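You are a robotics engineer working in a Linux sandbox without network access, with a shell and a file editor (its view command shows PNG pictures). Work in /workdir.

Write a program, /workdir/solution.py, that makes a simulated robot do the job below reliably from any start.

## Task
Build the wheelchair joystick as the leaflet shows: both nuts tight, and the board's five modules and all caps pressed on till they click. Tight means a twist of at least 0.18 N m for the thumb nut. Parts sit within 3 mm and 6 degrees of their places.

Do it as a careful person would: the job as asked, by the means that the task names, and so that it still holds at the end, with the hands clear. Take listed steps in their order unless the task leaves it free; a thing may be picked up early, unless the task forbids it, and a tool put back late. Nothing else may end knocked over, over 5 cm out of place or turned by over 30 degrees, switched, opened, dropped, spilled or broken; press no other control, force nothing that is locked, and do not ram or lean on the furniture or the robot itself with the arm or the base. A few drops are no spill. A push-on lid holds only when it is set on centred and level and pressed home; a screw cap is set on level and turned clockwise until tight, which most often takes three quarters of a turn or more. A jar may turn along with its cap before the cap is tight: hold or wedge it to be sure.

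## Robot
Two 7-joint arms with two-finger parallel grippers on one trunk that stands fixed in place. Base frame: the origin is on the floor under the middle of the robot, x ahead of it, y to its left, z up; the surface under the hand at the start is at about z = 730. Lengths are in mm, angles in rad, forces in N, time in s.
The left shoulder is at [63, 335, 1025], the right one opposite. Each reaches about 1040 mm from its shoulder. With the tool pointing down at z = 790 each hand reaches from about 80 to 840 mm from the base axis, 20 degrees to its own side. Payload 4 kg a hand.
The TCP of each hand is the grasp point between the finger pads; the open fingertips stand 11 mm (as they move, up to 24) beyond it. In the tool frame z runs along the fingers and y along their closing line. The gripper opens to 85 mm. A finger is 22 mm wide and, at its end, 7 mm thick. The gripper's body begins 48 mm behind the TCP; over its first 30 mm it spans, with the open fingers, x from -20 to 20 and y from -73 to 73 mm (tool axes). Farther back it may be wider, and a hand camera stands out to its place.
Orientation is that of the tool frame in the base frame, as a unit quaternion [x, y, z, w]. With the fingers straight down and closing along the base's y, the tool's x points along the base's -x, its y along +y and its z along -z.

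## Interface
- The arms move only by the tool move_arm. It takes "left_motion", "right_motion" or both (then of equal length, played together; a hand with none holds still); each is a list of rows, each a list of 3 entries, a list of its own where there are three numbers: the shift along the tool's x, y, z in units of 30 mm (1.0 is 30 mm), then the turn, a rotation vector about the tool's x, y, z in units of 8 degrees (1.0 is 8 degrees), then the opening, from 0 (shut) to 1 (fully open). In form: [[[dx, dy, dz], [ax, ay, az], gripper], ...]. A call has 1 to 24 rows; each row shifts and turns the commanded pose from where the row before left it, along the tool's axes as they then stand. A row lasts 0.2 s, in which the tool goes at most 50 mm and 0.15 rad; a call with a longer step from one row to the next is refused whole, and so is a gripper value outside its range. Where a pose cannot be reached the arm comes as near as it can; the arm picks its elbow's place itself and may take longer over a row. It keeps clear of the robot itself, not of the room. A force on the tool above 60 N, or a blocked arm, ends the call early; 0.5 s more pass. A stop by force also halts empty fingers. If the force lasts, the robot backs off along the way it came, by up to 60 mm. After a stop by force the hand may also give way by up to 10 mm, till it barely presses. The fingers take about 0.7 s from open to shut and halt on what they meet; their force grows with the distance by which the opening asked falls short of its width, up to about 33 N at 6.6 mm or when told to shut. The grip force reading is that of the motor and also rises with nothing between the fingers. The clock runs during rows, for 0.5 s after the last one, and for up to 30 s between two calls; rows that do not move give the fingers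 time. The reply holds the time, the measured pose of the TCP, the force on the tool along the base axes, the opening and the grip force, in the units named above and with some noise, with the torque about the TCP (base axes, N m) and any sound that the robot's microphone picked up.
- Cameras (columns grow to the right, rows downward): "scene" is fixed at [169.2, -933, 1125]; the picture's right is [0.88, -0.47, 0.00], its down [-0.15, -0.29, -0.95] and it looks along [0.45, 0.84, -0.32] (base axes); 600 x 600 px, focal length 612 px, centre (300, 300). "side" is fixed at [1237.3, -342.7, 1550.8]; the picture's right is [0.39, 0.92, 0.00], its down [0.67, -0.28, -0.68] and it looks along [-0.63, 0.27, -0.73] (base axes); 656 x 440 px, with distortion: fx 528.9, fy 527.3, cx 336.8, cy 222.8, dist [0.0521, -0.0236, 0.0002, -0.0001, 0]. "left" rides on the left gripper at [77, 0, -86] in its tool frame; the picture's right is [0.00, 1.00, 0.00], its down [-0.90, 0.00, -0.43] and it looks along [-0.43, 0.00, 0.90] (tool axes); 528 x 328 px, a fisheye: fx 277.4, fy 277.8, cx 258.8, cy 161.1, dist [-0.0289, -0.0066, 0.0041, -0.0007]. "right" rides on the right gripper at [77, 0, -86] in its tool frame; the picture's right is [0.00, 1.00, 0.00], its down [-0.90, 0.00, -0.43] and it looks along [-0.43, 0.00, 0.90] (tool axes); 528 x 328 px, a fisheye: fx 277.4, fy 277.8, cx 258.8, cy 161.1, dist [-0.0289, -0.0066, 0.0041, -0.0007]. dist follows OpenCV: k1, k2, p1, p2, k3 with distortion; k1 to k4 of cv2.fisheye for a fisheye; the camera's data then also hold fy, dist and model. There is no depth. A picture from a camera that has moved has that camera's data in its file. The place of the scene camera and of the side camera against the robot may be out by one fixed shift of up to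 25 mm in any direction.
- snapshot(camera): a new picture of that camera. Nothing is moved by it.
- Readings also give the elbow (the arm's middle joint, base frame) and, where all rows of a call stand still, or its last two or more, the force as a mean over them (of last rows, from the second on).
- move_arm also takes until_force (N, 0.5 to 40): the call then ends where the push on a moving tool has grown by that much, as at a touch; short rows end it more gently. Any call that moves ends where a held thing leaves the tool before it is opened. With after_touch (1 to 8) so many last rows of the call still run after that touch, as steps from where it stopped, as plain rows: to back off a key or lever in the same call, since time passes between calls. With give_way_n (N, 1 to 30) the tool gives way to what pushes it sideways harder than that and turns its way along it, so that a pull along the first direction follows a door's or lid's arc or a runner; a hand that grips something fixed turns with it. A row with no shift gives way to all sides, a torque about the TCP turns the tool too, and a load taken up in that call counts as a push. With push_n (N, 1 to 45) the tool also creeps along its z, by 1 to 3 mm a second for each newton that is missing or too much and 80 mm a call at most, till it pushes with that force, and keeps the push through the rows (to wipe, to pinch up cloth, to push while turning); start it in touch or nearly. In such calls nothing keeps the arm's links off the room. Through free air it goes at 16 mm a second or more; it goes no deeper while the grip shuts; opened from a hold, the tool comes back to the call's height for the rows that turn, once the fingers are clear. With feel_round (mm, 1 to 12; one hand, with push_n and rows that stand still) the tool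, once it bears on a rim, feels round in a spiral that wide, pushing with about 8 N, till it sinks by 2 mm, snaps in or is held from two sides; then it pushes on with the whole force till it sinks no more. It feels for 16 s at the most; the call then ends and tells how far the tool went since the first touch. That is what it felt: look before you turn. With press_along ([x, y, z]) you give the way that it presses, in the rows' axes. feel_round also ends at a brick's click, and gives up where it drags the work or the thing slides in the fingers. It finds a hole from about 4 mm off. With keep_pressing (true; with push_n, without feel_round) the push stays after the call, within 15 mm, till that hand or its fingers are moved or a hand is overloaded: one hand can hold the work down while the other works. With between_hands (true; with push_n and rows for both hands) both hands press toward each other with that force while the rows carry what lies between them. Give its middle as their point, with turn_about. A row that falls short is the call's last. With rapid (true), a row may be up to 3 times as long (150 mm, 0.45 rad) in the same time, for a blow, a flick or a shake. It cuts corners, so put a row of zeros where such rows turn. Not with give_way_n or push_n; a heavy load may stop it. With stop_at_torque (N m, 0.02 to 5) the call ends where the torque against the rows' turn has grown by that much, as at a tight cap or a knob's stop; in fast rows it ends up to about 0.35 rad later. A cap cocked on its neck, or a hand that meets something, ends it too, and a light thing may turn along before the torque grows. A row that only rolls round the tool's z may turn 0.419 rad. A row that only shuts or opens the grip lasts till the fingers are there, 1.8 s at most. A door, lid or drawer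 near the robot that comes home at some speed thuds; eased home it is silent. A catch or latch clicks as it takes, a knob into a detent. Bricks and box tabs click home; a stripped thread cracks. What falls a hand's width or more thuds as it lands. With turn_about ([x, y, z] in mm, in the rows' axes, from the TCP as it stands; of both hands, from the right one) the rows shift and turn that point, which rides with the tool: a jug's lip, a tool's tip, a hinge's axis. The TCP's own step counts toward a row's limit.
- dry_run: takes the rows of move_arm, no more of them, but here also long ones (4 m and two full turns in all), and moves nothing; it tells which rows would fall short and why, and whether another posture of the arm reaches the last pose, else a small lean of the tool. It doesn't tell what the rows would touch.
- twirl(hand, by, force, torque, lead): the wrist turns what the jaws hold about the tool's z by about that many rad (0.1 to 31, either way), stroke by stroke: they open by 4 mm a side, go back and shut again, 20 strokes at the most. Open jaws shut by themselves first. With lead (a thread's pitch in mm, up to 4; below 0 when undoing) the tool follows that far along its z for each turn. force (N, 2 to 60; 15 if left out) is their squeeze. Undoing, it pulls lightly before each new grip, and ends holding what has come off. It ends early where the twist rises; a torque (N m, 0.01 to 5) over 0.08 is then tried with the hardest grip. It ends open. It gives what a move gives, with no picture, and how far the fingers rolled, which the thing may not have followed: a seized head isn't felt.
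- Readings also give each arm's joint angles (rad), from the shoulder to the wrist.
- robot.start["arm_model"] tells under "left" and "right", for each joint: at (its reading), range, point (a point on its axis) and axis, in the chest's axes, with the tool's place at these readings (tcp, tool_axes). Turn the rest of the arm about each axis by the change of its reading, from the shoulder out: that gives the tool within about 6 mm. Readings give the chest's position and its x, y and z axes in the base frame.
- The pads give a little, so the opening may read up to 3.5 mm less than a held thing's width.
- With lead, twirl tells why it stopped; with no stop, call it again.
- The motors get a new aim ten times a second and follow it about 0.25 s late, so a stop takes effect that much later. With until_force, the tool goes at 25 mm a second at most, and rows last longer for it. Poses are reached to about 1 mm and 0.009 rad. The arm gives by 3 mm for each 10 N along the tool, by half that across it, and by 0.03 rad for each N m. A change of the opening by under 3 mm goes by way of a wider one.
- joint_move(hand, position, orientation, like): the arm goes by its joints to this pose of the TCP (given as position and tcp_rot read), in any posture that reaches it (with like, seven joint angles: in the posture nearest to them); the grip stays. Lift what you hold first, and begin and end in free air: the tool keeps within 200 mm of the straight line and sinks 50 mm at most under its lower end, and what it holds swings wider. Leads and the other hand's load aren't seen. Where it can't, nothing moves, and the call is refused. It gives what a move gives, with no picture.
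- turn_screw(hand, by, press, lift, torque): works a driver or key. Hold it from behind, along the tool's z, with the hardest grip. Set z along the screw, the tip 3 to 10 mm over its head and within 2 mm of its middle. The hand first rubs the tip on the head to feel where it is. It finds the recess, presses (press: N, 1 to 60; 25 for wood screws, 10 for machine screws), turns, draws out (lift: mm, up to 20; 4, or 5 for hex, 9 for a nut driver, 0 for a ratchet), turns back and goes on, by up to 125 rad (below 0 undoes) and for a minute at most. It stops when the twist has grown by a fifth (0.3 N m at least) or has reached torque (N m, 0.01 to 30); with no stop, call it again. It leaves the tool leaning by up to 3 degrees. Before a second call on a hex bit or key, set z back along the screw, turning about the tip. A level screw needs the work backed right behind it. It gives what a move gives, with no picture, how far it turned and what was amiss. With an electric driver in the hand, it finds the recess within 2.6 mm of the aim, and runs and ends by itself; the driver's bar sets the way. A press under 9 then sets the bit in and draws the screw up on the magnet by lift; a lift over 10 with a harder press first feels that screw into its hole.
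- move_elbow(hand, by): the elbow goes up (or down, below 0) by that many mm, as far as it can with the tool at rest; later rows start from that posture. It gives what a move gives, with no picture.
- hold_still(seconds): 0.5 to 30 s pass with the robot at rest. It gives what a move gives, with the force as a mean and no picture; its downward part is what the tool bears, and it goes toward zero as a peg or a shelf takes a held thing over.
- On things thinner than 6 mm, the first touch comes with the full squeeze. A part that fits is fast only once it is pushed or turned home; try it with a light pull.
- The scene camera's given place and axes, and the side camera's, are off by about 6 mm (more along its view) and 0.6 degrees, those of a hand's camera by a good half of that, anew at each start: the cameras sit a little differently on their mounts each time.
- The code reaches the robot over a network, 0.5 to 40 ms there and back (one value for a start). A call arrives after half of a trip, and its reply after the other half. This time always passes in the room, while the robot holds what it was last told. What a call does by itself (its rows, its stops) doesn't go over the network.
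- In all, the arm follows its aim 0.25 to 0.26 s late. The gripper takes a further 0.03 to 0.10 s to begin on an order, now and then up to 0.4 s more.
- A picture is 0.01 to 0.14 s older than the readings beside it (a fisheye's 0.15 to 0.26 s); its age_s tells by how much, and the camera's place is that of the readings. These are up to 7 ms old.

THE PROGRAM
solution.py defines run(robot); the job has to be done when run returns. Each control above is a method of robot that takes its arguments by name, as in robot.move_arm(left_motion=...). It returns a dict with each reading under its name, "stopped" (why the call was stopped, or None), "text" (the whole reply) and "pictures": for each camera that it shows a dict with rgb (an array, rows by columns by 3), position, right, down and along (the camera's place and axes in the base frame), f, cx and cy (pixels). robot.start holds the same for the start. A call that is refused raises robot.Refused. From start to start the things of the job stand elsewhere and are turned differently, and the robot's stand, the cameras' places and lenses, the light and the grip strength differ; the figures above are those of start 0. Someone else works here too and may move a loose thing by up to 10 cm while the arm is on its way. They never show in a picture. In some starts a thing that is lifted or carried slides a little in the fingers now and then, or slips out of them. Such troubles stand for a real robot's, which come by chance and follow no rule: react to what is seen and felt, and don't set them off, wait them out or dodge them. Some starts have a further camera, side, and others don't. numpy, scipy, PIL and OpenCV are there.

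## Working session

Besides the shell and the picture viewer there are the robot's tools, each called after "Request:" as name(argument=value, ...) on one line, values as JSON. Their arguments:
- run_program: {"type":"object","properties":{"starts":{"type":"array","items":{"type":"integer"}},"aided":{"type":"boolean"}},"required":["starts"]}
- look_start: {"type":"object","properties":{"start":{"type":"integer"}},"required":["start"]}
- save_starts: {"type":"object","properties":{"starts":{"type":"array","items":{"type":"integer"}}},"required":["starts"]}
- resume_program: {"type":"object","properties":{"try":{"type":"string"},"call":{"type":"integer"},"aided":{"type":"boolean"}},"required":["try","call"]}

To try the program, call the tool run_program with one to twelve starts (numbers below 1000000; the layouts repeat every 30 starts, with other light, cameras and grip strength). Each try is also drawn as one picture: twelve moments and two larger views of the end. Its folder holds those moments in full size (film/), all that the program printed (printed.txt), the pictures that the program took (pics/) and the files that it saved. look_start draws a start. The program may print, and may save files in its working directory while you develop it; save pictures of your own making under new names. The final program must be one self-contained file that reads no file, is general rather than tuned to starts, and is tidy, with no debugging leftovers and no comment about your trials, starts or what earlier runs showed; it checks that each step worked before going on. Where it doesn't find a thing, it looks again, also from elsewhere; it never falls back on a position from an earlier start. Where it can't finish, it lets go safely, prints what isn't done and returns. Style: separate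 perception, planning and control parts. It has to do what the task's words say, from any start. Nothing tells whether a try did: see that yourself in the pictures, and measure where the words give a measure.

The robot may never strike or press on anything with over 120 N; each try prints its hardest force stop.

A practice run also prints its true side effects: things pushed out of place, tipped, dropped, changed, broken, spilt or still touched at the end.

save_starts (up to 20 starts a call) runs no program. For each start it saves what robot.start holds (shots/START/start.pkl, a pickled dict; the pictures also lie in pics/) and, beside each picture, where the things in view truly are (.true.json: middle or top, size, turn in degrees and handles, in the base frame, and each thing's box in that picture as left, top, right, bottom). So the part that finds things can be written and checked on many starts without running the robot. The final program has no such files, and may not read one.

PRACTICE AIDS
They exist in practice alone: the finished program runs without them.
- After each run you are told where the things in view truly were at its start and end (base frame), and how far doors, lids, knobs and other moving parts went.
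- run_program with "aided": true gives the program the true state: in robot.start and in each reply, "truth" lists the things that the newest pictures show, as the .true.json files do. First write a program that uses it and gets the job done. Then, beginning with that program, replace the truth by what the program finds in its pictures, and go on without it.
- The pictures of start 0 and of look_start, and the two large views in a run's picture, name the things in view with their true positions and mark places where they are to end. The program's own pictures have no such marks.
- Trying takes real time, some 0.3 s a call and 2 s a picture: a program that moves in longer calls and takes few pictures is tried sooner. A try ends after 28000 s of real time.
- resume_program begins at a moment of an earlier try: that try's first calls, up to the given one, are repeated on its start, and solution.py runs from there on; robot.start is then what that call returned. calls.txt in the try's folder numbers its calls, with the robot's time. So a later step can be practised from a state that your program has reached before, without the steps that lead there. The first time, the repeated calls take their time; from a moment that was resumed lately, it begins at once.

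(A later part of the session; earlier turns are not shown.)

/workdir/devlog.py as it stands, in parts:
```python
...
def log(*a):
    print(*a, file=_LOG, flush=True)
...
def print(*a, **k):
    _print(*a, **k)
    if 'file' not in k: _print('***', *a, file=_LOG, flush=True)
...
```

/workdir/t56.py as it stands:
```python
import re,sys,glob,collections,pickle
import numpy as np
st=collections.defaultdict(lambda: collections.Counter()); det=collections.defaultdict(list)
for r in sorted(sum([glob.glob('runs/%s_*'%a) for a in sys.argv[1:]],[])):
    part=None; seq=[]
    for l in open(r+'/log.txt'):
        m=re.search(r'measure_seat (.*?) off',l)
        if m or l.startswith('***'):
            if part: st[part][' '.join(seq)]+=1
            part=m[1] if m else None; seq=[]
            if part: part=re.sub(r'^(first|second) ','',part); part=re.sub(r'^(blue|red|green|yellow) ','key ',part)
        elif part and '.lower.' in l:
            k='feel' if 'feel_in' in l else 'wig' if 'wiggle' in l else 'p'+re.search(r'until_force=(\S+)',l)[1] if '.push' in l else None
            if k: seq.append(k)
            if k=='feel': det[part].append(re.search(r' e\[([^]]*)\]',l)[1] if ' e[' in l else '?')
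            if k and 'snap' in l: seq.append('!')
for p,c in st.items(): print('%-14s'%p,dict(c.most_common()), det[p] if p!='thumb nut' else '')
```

```bash
cd /workdir; export OMP_NUM_THREADS=1 OPENBLAS_NUM_THREADS=1; sed -i "s#for l in open(r+'/log.txt'):#for l in (open(r+'/log.txt') if glob.glob(r+'/log.txt') else []):#" t56.py; python3 t56.py 012 013 014 015 016 017 018 019 020 021 022 023; cat > t61.py <<'EOF'
import re,sys,glob,pickle,math
import numpy as np
from scipy.spatial.transform import Rotation as R
np.set_printoptions(precision=1,suppress=True,linewidth=200)
for r in sorted(sum([glob.glob('runs/%s_*/log.txt'%a) for a in sys.argv[1:]],[])):
    L=open(r).read().splitlines(); 
    for i,l in enumerate(L):
        if 'measure_seat cover' in l:
            seq=[]
            for m in L[i+1:]:
                if m.startswith('***') or 'PIC' in m: break
                seq.append(m)
            if any('.push' in m for m in seq):
                print(r); 
                for m in [x for x in L[max(0,i-25):i] if 'still_there' in x or 'locate' in x][-3:]+[l]+[m for m in seq if 'lower' in m or 'let_go' in m]: print('   ',re.sub(r'STOP.*','STOP',m)[:170])
EOF
python3 t61.py 016 017 018 019 020 021 022 023
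```

```text
stick unit     {'': 54, 'p5': 10, 'p5 feel': 2, 'p5 wig feel': 2, 'p5 wig wig': 1} ['2.0 -1.5 13.5', '0.9 -2.0 6.2', '0.8 2.2 6.2', '1.5 4.8 8.1']
centring cone  {'': 47, 'p5 p5': 1} []
circuit board  {'': 39, 'p5': 6, 'p5 wig': 2} []
buzzer         {'': 21, 'p12 !': 21} []
fuse           {'': 33, 'p12 !': 9} []
radio module   {'': 33, 'p12 p16 p22': 18, 'p12 !': 7} []
display        {'': 22, 'p12 !': 17} []
relay          {'': 27, 'p12 !': 12} []
cover          {'': 42, 'p5 feel': 10, 'p5': 5, 'p5 wig feel': 4, 'p5 wig': 2, 'p5 wig wig feel feel': 1, 'p5 wig wig feel': 1} ['?', '-3.3 -0.9 5.6', '0.3 0.9 11.5', '?', '0.8 0.2 14.6', '-6.7 -9.0 5.5', '?', '-1.2 0.1 11.4', '-4.0 4.1 10.3', '?', '-2.4 0.1 5.5', '-0.9 2.4 6.9', '-0.6 -3.4 5.4', '-2.2 -3.2 5.5', '-7.7 -8.9 7.9', '?', '-1.9 -5.8 8.8']
thumb nut      {'': 92, 'p5 feel': 32, 'p5': 14} 
key cap        {'p12 !': 124, 'p12 p16 !': 5, '': 3, 'p12 p16 p22': 3} []
gaiter         {'': 30, 'p5 p5': 3, 'p5': 2, 'p5 feel': 2} ['1.1 -5.0 8.4', '?']
gaiter ring    {'': 34, 'p5 feel': 2} ['-4.1 -5.3 10.9', '-3.4 -1.2 10.2']
handle         {'': 35, 'p5 wig p5 wig p5 wig p5 wig p5 wig': 2, 'p5': 1} []
handle cap     {'p12 !': 33, '': 2} []
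runs/018_start62/log.txt
       > locate cover [580.6 74.1 730.0] yaw -149.8 lean 0.0 moved [-0.9 -1.2]  cpu 0.3
       > still_there cover True score 0.95 off [-0.4 0.1] cpu 0.3
       > locate base [651.4 -119.1 730.0] yaw -92.3 lean 0.0 moved [1.4 -0.4]  cpu 0.5
       > measure_seat cover off [0.00 0.00 0.00] [651.4 -119.1 740.4] yaw -92.3 lean 0.0 cpu 0.0
    #311 t623 r fit.seat.lower.advance.<genexpr> r24 until_force=2.5 p[652.3 -125.9 817.7] y-1.61 w60.2 F[-1.3 0.1 -2.3] Tz-0.03  
    #312 t626 r fit.seat.lower.advance.<genexpr> r15 until_force=2.5 p[652.0 -125.2 792.3] e[0.8 -0.7 11.8] y-1.61 w60.2 F[0.4 0.0 -0.3] Tz-0.01 STOP
    #313 t628 r fit.seat.lower.push.advance.<genexpr> r19 until_force=5 p[652.1 -125.7 790.8] y-1.61 w60.2 F[0.0 -0.8 -1.1] Tz0.01 STOP
    #314 t631 r fit.seat.lower.wiggle_in.<genexpr> r13 push_n=8 p[653.4 -124.4 785.7] y-1.60 w60.2 F[-0.7 -0.2 7.0] Tz0.29  
    #315 t637 r fit.seat.lower.feel_in.<genexpr> r2 push_n=8 feel_round=5 p[649.6 -125.1 776.0] e[-2.4 0.1 5.5] y-1.64 w60.2 F[-2.4 -1.1 6.0] Tz0.06 STOP
    #316 t638 r fit.let_go.set_opening.<genexpr> r2  p[649.5 -125.1 776.0] e[-2.5 0.1 5.5] y-1.64 w74.2 F[-0.1 -0.1 0.1] Tz0.02  
runs/018_start77/log.txt
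       > locate cover [629.2 -40.0 730.0] yaw -36.7 lean 0.0 moved [-0.8 0.0]  cpu 0.3
       > still_there cover True score 0.97 off [-0.5 -0.6] cpu 0.4
       > locate base [611.2 -179.2 730.0] yaw -21.1 lean 0.0 moved [0.0 0.4]  cpu 0.6
       > measure_seat cover off [0.00 0.00 0.00] [611.2 -179.2 740.4] yaw -21.1 lean 0.0 cpu 0.0
    #338 t676 r fit.seat.lower.advance.<genexpr> r24 until_force=2.5 p[616.4 -180.5 817.9] y2.78 w60.1 F[-0.7 0.0 -1.4] Tz0.01  
    #339 t679 r fit.seat.lower.advance.<genexpr> r15 until_force=2.5 p[615.7 -179.9 787.5] e[0.1 1.0 6.5] y2.78 w60.1 F[-0.9 0.3 -2.4] Tz0.02 STOP
    #340 t682 r fit.seat.lower.push.advance.<genexpr> r14 until_force=5 p[615.9 -179.6 776.5] e[0.2 0.3 5.5] y2.78 w60.1 F[-4.2 1.1 0.6] Tz-0.08 STOP
    #341 t684 r fit.let_go.set_opening.<genexpr> r2  p[615.9 -179.6 776.6] e[0.2 0.3 5.6] y2.78 w74.3 F[-0.2 -0.1 -0.1] Tz0.00  
runs/018_start78/log.txt
       > locate cover [649.6 21.8 730.0] yaw -20.3 lean 0.0 moved [-0.4 1.8]  cpu 0.3
       > still_there cover True score 0.96 off [0.4 -0.1] cpu 0.2
       > locate base [671.2 -180.6 730.0] yaw 86.1 lean 0.0 moved [0.9 -1.9]  cpu 0.7
       > measure_seat cover off [0.00 0.00 0.00] [671.2 -180.6 740.4] yaw 86.1 lean 0.0 cpu 0.0
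    #330 t668 r fit.seat.lower.advance.<genexpr> r24 until_force=2.5 p[672.2 -176.4 816.8] y-1.64 w59.9 F[0.4 0.1 -0.9] Tz0.00  
    #331 t671 r fit.seat.lower.advance.<genexpr> r15 until_force=2.5 p[672.1 -175.7 793.3] e[0.6 0.6 13.3] y-1.64 w59.9 F[0.1 0.2 0.1] Tz-0.04 STOP
    #332 t672 r fit.seat.lower.push.advance.<genexpr> r20 until_force=5 p[672.0 -175.7 793.3] y-1.64 w59.9 F[-0.1 1.1 -0.1] Tz0.02 STOP
    #333 t675 r fit.seat.lower.wiggle_in.<genexpr> r13 push_n=8 p[673.0 -175.2 786.2] y-1.64 w59.9 F[-1.5 1.8 7.4] Tz-0.02  
    #334 t681 r fit.seat.lower.feel_in.<genexpr> r2 push_n=8 feel_round=5 p[671.2 -173.3 776.9] e[-0.9 2.4 6.9] y-1.62 w59.9 F[-0.9 2.1 5.8] Tz0.05 STOP
    #335 t682 r fit.let_go.set_opening.<genexpr> r2  p[671.2 -173.3 776.9] e[-0.9 2.4 6.9] y-1.62 w74.2 F[-0.0 0.2 0.1] Tz0.01  
runs/018_start82/log.txt
       > locate cover [591.1 120.0 730.0] yaw -148.0 lean 0.0 moved [1.1 -0.0]  cpu 0.3
       > still_there cover True score 0.97 off [0.0 -0.1] cpu 0.3
       > locate base [633.9 -72.0 730.0] yaw -90.3 lean 0.0 moved [-0.1 1.6]  cpu 0.5
       > measure_seat cover off [0.00 0.00 0.00] [633.9 -72.0 740.4] yaw -90.3 lean 0.0 cpu 0.0
    #294 t611 r fit.seat.lower.advance.<genexpr> r24 until_force=2.5 p[633.3 -77.4 817.6] y-1.57 w60.2 F[0.7 0.5 -1.1] Tz-0.01  
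    #295 t614 r fit.seat.lower.advance.<genexpr> r15 until_force=2.5 p[634.8 -77.3 793.3] e[0.9 0.0 12.2] y-1.57 w60.2 F[-0.2 -0.7 0.2] Tz0.05 STOP
    #296 t616 r fit.seat.lower.push.advance.<genexpr> r19 until_force=5 p[634.3 -77.5 793.4] y-1.57 w60.2 F[-1.4 -0.5 0.7] Tz0.00 STOP
    #297 t619 r fit.seat.lower.wiggle_in.<genexpr> r13 push_n=8 p[635.2 -77.4 793.2] y-1.57 w60.2 F[-1.3 0.0 6.7] Tz0.12  
    #298 t624 r fit.seat.lower.feel_in.<genexpr> r2 push_n=8 feel_round=5 p[634.2 -80.7 776.5] e[-0.6 -3.4 5.4] y-1.60 w60.2 F[-0.6 0.0 4.9] Tz0.02 STOP
    #299 t625 r fit.let_go.set_opening.<genexpr> r2  p[634.1 -80.7 776.4] e[-0.7 -3.4 5.3] y-1.60 w74.3 F[0.2 0.1 0.2] Tz0.03  
runs/019_start64/log.txt
       > locate cover [650.1 119.3 730.0] yaw 15.2 lean 0.0 moved [0.1 -0.7]  cpu 0.4
       > still_there cover True score 0.98 off [0.2 0.3] cpu 0.3
       > locate base [583.7 -76.3 730.0] yaw 59.2 lean 0.0 moved [0.2 0.3]  cpu 0.6
       > measure_seat cover off [0.00 0.00 0.00] [583.7 -76.3 740.4] yaw 59.2 lean 0.0 cpu 0.0
    #216 t422 l fit.seat.lower.advance.<genexpr> r24 until_force=2.5 p[586.6 -69.8 817.4] y-2.11 w60.0 F[0.2 -0.5 -1.5] Tz-0.03  
    #217 t425 l fit.seat.lower.advance.<genexpr> r15 until_force=2.5 p[586.9 -70.0 794.5] e[0.3 1.5 13.0] y-2.11 w60.0 F[0.4 0.5 -0.7] Tz-0.02 STOP
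    #218 t427 l fit.seat.lower.push.advance.<genexpr> r20 until_force=5 p[587.2 -70.3 793.8] y-2.11 w60.0 F[0.0 -0.4 -0.5] Tz0.06 STOP
    #219 t430 l fit.seat.lower.wiggle_in.<genexpr> r13 push_n=8 p[588.5 -71.3 793.9] y-2.10 w60.0 F[-1.2 1.9 8.6] Tz0.06  
    #220 t436 l fit.seat.lower.feel_in.<genexpr> r2 push_n=8 feel_round=5 p[584.7 -73.2 777.0] e[-2.2 -3.2 5.5] y-2.11 w60.0 F[-0.0 0.4 5.2] Tz0.03 STOP
    #221 t437 l fit.let_go.set_opening.<genexpr> r2  p[584.8 -73.3 777.0] e[-2.1 -3.3 5.5] y-2.11 w74.6 F[0.4 0.1 0.2] Tz-0.03  
runs/019_start76/log.txt
       > locate cover [560.7 300.1 730.0] yaw 77.9 lean 0.0 moved [3.2 -2.3]  cpu 0.3
       > still_there cover True score 0.98 off [0.1 0.5] cpu 0.3
       > locate base [422.3 -101.0 730.0] yaw 173.0 lean 0.0 moved [0.5 0.4]  cpu 0.5
       > measure_seat cover off [0.00 0.00 0.00] [422.3 -101.0 740.4] yaw 173.0 lean 0.0 cpu 0.0
    #218 t405 l fit.seat.lower.advance.<genexpr> r24 until_force=2.5 p[416.9 -100.7 817.9] y3.02 w60.1 F[-0.2 1.0 -1.8] Tz0.00  
    #219 t408 l fit.seat.lower.advance.<genexpr> r15 until_force=2.5 p[416.5 -100.6 792.8] e[-0.6 -0.2 11.8] y3.02 w60.1 F[-0.8 1.1 0.4] Tz-0.07 STOP
    #220 t409 l fit.seat.lower.push.advance.<genexpr> r19 until_force=5 p[417.1 -100.4 792.8] y3.02 w60.1 F[-0.3 1.5 0.0] Tz-0.02 STOP
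    #221 t412 l fit.seat.lower.wiggle_in.<genexpr> r13 push_n=8 p[417.0 -100.4 776.5] e[0.5 0.2 5.5] y3.02 w60.1 F[-2.3 1.8 6.9] Tz-0.24  
    #222 t414 l fit.let_go.set_opening.<genexpr> r2  p[417.0 -100.3 776.5] e[0.5 0.3 5.5] y3.02 w74.4 F[-0.1 -0.0 0.0] Tz-0.03  
runs/019_start79/log.txt
       > locate cover [561.9 263.8 730.0] yaw -87.6 lean 0.0 moved [-0.5 0.4]  cpu 0.3
       > still_there cover True score 0.98 off [-0.0 -1.0] cpu 0.3
       > locate base [467.3 78.4 730.0] yaw 6.0 lean 0.0 moved [0.4 -0.6]  cpu 0.6
       > measure_seat cover off [0.00 0.00 0.00] [467.3 78.4 740.4] yaw 6.0 lean 0.0 cpu 0.0
    #222 t429 l fit.seat.lower.advance.<genexpr> r24 until_force=2.5 p[472.7 79.5 815.8] y-3.04 w59.9 F[-0.5 0.6 -1.5] Tz0.03  
    #223 t432 l fit.seat.lower.advance.<genexpr> r15 until_force=2.5 p[472.4 80.5 792.5] e[-0.1 1.5 12.7] y-3.04 w59.9 F[-0.5 -0.7 -0.5] Tz0.00 STOP
    #224 t436 l fit.seat.lower.push.advance.<genexpr> r19 until_force=5 p[472.3 79.2 775.6] e[-0.1 -1.3 5.8] y-3.04 w59.9 F[-1.1 -0.2 0.5] Tz0.01 STOP
    #225 t437 l fit.let_go.set_opening.<genexpr> r2  p[472.2 79.2 775.5] e[-0.2 -1.3 5.7] y-3.04 w74.5 F[-0.2 -0.0 0.1] Tz0.00  
runs/019_start80/log.txt
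       > locate cover [570.0 169.9 730.0] yaw -92.1 lean 0.0 moved [0.0 0.4]  cpu 0.4
       > still_there cover True score 0.98 off [-0.1 -0.2] cpu 0.2
       > locate base [415.7 -136.2 730.0] yaw 26.3 lean 0.0 moved [0.6 1.1]  cpu 0.5
       > measure_seat cover off [0.00 0.00 0.00] [415.7 -136.2 740.4] yaw 26.3 lean 0.0 cpu 0.0
    #213 t419 l fit.seat.lower.advance.<genexpr> r24 until_force=2.5 p[420.0 -134.1 817.4] y-2.68 w60.2 F[0.2 1.2 -1.4] Tz0.01  
    #214 t422 l fit.seat.lower.advance.<genexpr> r15 until_force=2.5 p[420.3 -134.2 793.0] e[0.1 -0.2 12.5] y-2.68 w60.2 F[0.0 -0.8 -0.5] Tz-0.01 STOP
    #215 t423 l fit.seat.lower.push.advance.<genexpr> r19 until_force=5 p[420.0 -134.6 791.7] y-2.68 w60.2 F[-0.7 -0.5 -2.5] Tz-0.11 STOP
    #216 t426 l fit.seat.lower.wiggle_in.<genexpr> r13 push_n=8 p[420.0 -135.0 776.2] e[-0.3 -0.8 5.7] y-2.68 w60.2 F[-4.0 1.7 7.4] Tz-0.21  
    #217 t428 l fit.let_go.set_opening.<genexpr> r2  p[419.9 -135.0 776.1] e[-0.4 -0.8 5.6] y-2.68 w74.3 F[-0.1 -0.1 -0.0] Tz0.03  
runs/021_start114/log.txt
       > locate cover [725.8 289.7 730.0] yaw -77.7 lean 0.0 moved [-0.2 0.3]  cpu 0.4
       > still_there cover True score 0.98 off [-0.2 -0.5] cpu 0.3
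       > locate base [505.1 109.8 730.0] yaw 42.1 lean 0.0 moved [0.6 -0.7]  cpu 0.6
       > measure_seat cover off [0.00 0.00 0.00] [505.1 109.8 740.4] yaw 42.1 lean 0.0 cpu 0.0
    #227 t429 l fit.seat.lower.advance r24 until_force=2.5 p[509.4 114.1 816.8] y-2.41 w60.2 F[0.2 0.6 -1.4] Tz-0.02  
    #228 t432 l fit.seat.lower.advance r15 until_force=2.5 p[509.1 114.0 792.9] e[-0.0 0.6 12.1] y-2.40 w60.2 F[-0.6 -0.1 -0.6] Tz0.01 STOP
    #229 t436 l fit.seat.lower.push.advance r19 until_force=5 p[509.3 113.6 777.9] e[0.2 -0.4 7.1] y-2.40 w60.2 F[0.3 -0.1 -1.2] Tz0.00 STOP
    #230 t437 l fit.let_go.set_opening r2  p[509.9 114.2 778.1] e[0.8 0.2 7.3] y-2.40 w74.6 F[-0.1 -0.2 -0.2] Tz0.01  
runs/021_start161/log.txt
       > locate cover [620.9 374.7 730.0] yaw -117.8 lean 0.0 moved [-0.3 0.5]  cpu 0.5
       > still_there cover True score 0.98 off [0.1 -0.0] cpu 0.4
       > locate base [443.9 77.0 730.0] yaw 9.2 lean 0.0 moved [-0.1 -0.1]  cpu 0.6
       > measure_seat cover off [0.00 0.00 0.00] [443.9 77.0 740.4] yaw 9.2 lean 0.0 cpu 0.0
    #210 t392 l fit.seat.lower.advance r24 until_force=2.5 p[448.7 77.5 817.3] y-2.98 w60.2 F[0.0 -0.1 -1.0] Tz-0.02  
    #211 t394 l fit.seat.lower.advance r15 until_force=2.5 p[448.7 78.1 792.0] e[0.6 0.4 10.6] y-2.98 w60.2 F[-0.8 0.4 -0.4] Tz0.05 STOP
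    #212 t399 l fit.seat.lower.push.advance r18 until_force=5 p[448.0 78.0 777.1] e[-0.7 -0.1 5.7] y-2.98 w60.2 F[0.0 1.1 1.1] Tz0.02 STOP
    #213 t400 l fit.let_go.set_opening r2  p[448.3 78.0 777.1] e[-0.4 -0.1 5.7] y-2.98 w74.5 F[-0.1 0.1 -0.2] Tz0.00  
runs/021_start98/log.txt
       > locate cover [628.1 186.9 730.0] yaw 71.2 lean 0.0 moved [-0.6 -0.3]  cpu 0.4
       > still_there cover True score 0.98 off [-0.2 0.8] cpu 0.4
       > locate base [506.0 -23.8 730.0] yaw -90.1 lean 0.0 moved [0.3 0.1]  cpu 0.7
       > measure_seat cover off [0.00 0.00 0.00] [506.0 -23.8 740.4] yaw -90.1 lean 0.0 cpu 0.0
    #204 t393 l fit.seat.lower.advance r24 until_force=2.5 p[505.7 -29.2 816.9] y1.57 w60.1 F[0.5 0.9 -1.7] Tz0.00  
    #205 t396 l fit.seat.lower.advance r15 until_force=2.5 p[506.2 -29.2 791.8] e[0.2 -0.4 11.8] y1.56 w60.1 F[0.0 0.1 -0.9] Tz0.00 STOP
    #206 t400 l fit.seat.lower.push.advance r19 until_force=5 p[506.2 -29.1 775.9] e[0.0 0.1 5.9] y1.56 w60.1 F[-0.3 0.4 0.4] Tz0.06 STOP
    #207 t401 l fit.let_go.set_opening r2  p[506.2 -29.1 775.8] e[0.0 0.1 5.8] y1.56 w74.3 F[0.1 0.1 0.1] Tz0.00  
runs/023_start63/log.txt
       > locate cover [549.5 19.3 730.0] yaw 101.9 lean 0.0 moved [-0.5 -0.7] TRUE joystick cover [550 19] z730 yaw 102 tilt 0 cpu 0.3
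       > still_there cover True score 0.97 off [0.1 0.5] cpu 0.3
       > locate base [654.9 -46.1 730.0] yaw -92.4 lean 0.0 moved [0.7 -0.1] TRUE joystick base [654 -46] z730 yaw -92 tilt 0 cpu 0.5
       > measure_seat cover off [0.00 0.00 0.00] [654.9 -46.1 740.4] yaw -92.4 lean 0.0 cpu 0.0
    #89 t238 r seat.lower.touch_down.advance r24 until_force=2.5 p[653.4 -49.9 817.0] y-1.61 w60.0 F[0.2 0.4 -1.3] Tz-0.01  
    #90 t242 r seat.lower.touch_down.advance r16 until_force=2.5 p[654.2 -49.6 778.7] e[-0.5 1.1 -1.3] y-1.61 w60.0 F[0.5 -0.6 -1.0] Tz-0.03 STOP
    #91 t244 r seat.lower.push.advance r8 until_force=5 p[654.3 -49.6 778.3] e[0.1 0.0 8.3] y-1.61 w60.0 F[-0.5 0.5 0.3] Tz0.02 STOP
    #92 t247 r seat.lower.wiggle_in.press r13 push_n=8 p[654.7 -49.1 778.2] e[0.5 0.5 8.2] y-1.61 w60.0 F[-0.5 -0.3 8.3] Tz0.06  
    #93 t247 r seat.lower.wiggle_in.press r1  p[654.0 -49.7 778.2] e[-0.2 -0.1 8.2] y-1.61 w60.0 F[1.1 1.5 2.6] Tz0.03  
    #94 t263 r seat.lower.feel_in.press r2 push_n=8 feel_round=5 p[646.5 -58.5 777.9] e[-7.7 -8.9 7.9] y-1.57 w60.0 F[0.6 0.1 6.5] Tz-0.12  
    #95 t264 r seat.lower.feel_in.press r1  p[644.4 -59.3 778.5] y-1.57 w60.0 F[6.1 1.7 1.2] Tz-0.24  
runs/023_start77/log.txt
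       > locate cover [629.1 -19.4 730.0] yaw 173.6 lean 0.0 moved [-0.9 0.6] TRUE joystick cover [628 -19] z730 yaw 174 tilt 0 cpu 0.3
       > still_there cover True score 0.96 off [0.1 0.1] cpu 0.3
       > locate base [609.4 -179.5 730.0] yaw -3.3 lean 0.0 moved [-0.1 0.2] TRUE joystick base [609 -180] z730 yaw -3 tilt 0 cpu 0.4
       > measure_seat cover off [0.00 0.00 0.00] [609.4 -179.5 740.4] yaw -3.3 lean 0.0 cpu 0.0
    #104 t246 r seat.lower.touch_down.advance r24 until_force=2.5 p[615.1 -179.2 818.3] y3.08 w60.0 F[0.1 0.4 -0.9] Tz0.00  
    #105 t250 r seat.lower.touch_down.advance r15 until_force=2.5 p[615.1 -179.1 781.3] e[0.7 0.7 0.4] y3.08 w60.0 F[-0.4 -1.5 0.3] Tz0.02  
    #106 t251 r seat.lower.touch_down.advance r8 until_force=2 p[614.0 -178.8 780.9] e[-0.4 1.0 9.0] y3.08 w60.0 F[-0.8 0.2 -0.4] Tz0.00 STOP
    #107 t252 r seat.lower.push.advance r9 until_force=5 p[614.2 -178.8 780.6] e[0.2 0.0 9.7] y3.08 w60.0 F[-0.2 0.2 0.5] Tz0.00 STOP
    #108 t255 r seat.lower.wiggle_in.press r13 push_n=8 p[615.0 -179.0 780.2] e[1.0 -0.2 9.3] y3.09 w60.0 F[-0.3 0.0 6.0] Tz-0.02  
    #109 t256 r seat.lower.wiggle_in.press r1  p[613.7 -178.8 780.4] e[-0.3 0.0 9.5] y3.09 w60.0 F[0.2 0.1 -1.4] Tz0.01  
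    #110 t263 r seat.lower.feel_in.press r2 push_n=8 feel_round=5 p[612.1 -184.6 779.7] e[-1.9 -5.8 8.8] y3.06 w60.0 F[-1.2 -1.2 6.5] Tz0.01 STOP
```

```bash
cd /workdir; export OMP_NUM_THREADS=1 OPENBLAS_NUM_THREADS=1; grep -n "carried" src/*.py; cat src/36_fallen.py
```

```text
src/30_view.py:67:        self.carried = [(shape, self.tool @ hold) for shape, hold in load]
src/32_find.py:86:    hidden = render([*others, *view.carried], eye, unit(points - eye).reshape(-1, 3))[2].reshape(valid.shape) >= 0
src/32_find.py:134:            covered = render([*shapes, *view.carried], view.eye, unit(self.points[own] - view.eye))[2] >= 0
src/34_measure.py:161:        T, share = fit([view], shape, T, others + view.carried, ON_TABLE if thing.repeat(T) else (5, 5, 0, 0, 0, 0))
src/34_measure.py:182:        hidden = render(others + view.carried, view.eye, unit(points - view.eye))[2] >= 0
src/34_measure.py:200:    T, _ = fit([view], carrier.shape, base @ carrier.seat, scene.assembly(carrier) + view.carried,
src/50_plan.py:402:    """Poses that lead to goal clear of everything; a load is carried as low as that allows."""
src/60_control.py:51:    def carried(self):
src/60_control.py:56:        return hand_bodies(min(85, max(self.width, self.opening)), self.carried)
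src/60_control.py:167:        return View(picture, self.reading("position"), min(85.0, self.width), self.mount, self.carried)
# ======================================================================================
# Perception: parts that have fallen onto the assembly
# ======================================================================================

PERCHED = 0.6               # the likeness from which a part counts as seen on the assembly
FAINTLY_PERCHED = 0.45      # the likeness that will do for a try, once nothing better has turned up


def sighted(views, shape, T, reach, others, ground):
    """The likeness of shape, turned as in T, in the views, and the pose at which their lines of sight to it meet."""
    found = [match(view, shape, [T], reach, others, ground=ground) for view in views]
    middle, scores = apply(T, shape.middle), np.array([score for score, _ in found])
    across = [np.eye(3) - np.outer(*[unit(apply(at, shape.middle) - view.eye)] * 2) for view, (_, at) in zip(views, found)]
    shifts = [at[:3, 3] - T[:3, 3] for _, at in found]
    shift = np.linalg.solve(sum(w * A for w, A in zip(scores ** 3, across)) + 1e-4 * np.eye(3),
                            sum(w * A @ b for w, A, b in zip(scores ** 3, across, shifts)))
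    misses = np.array([np.linalg.norm(A @ (shift - b)) for A, b in zip(across, shifts)])
    if not TABLE < middle[2] + shift[2] < TABLE + 130:
        return 0.0, T
    return np.mean(scores / (1 + (misses / (3 + shape.radius / 10)) ** 2)), shifted(T, shift)


def climb(views, shape, T, others, ground):
    """Turns shape about its middle, in ever smaller steps, as long as the views agree better; likeness and pose."""
    reach = 5 + shape.radius / 10
    best = sighted(views, shape, T, reach, others, ground)
    for step in np.array([2, 2, 1, 1, 0.5]) * min(0.15, 8 / shape.radius):
        for axis in np.vstack([np.eye(3), -np.eye(3)]):
            pivot = best[1] @ pose(*shape.middle)
            turned = pivot @ rigid(turn=step * axis) @ pose(*-shape.middle)
            best = max(best, sighted(views, shape, turned, reach, others, ground), key=lambda guess: guess[0])
    return best


def find_perched(views, scene, part):
    """The likeness and the pose of a part that lies on the assembly or leans against it, from several views."""
    shape, base, others = part.shape, scene.base, scene.shapes(scene.base, part)
    ground, guesses = [(base.shape, base.pose)], []
    height = min(part.seat[2, 3], 48) + shape.middle[2] + 0.1 * shape.radius
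    for x, turn in itertools.product((-80, 0, 80), part.tumbles()):
        T = shifted(turn, apply(base.pose, (x, 0, height)) - apply(turn, shape.middle))
        poses = turned_about_middle(shape, T, np.arange(0, part.repeat(T) or 1e-3, 1.5 * yaw_step(shape)))
        guesses += [match(view, shape, poses, 48, others, ground=ground) for view in views]
    for keep, improve in ((12, lambda T: sighted(views, shape, T, 20 + shape.radius / 5, others, ground)),
                          (3, lambda T: climb(views, shape, T, others, ground))):
        guesses = [improve(T) for _, T in sorted(guesses, key=lambda guess: -guess[0])[:keep]]
    score, T = max(guesses, key=lambda guess: guess[0])
    fitted, share = fit(views, shape, T, others, (2, 2, 3, 0.1, 0.1, 0.1), pose(*apply(T, shape.middle)))
    return (score + share) / 2, fitted if share > 0.4 else T
```

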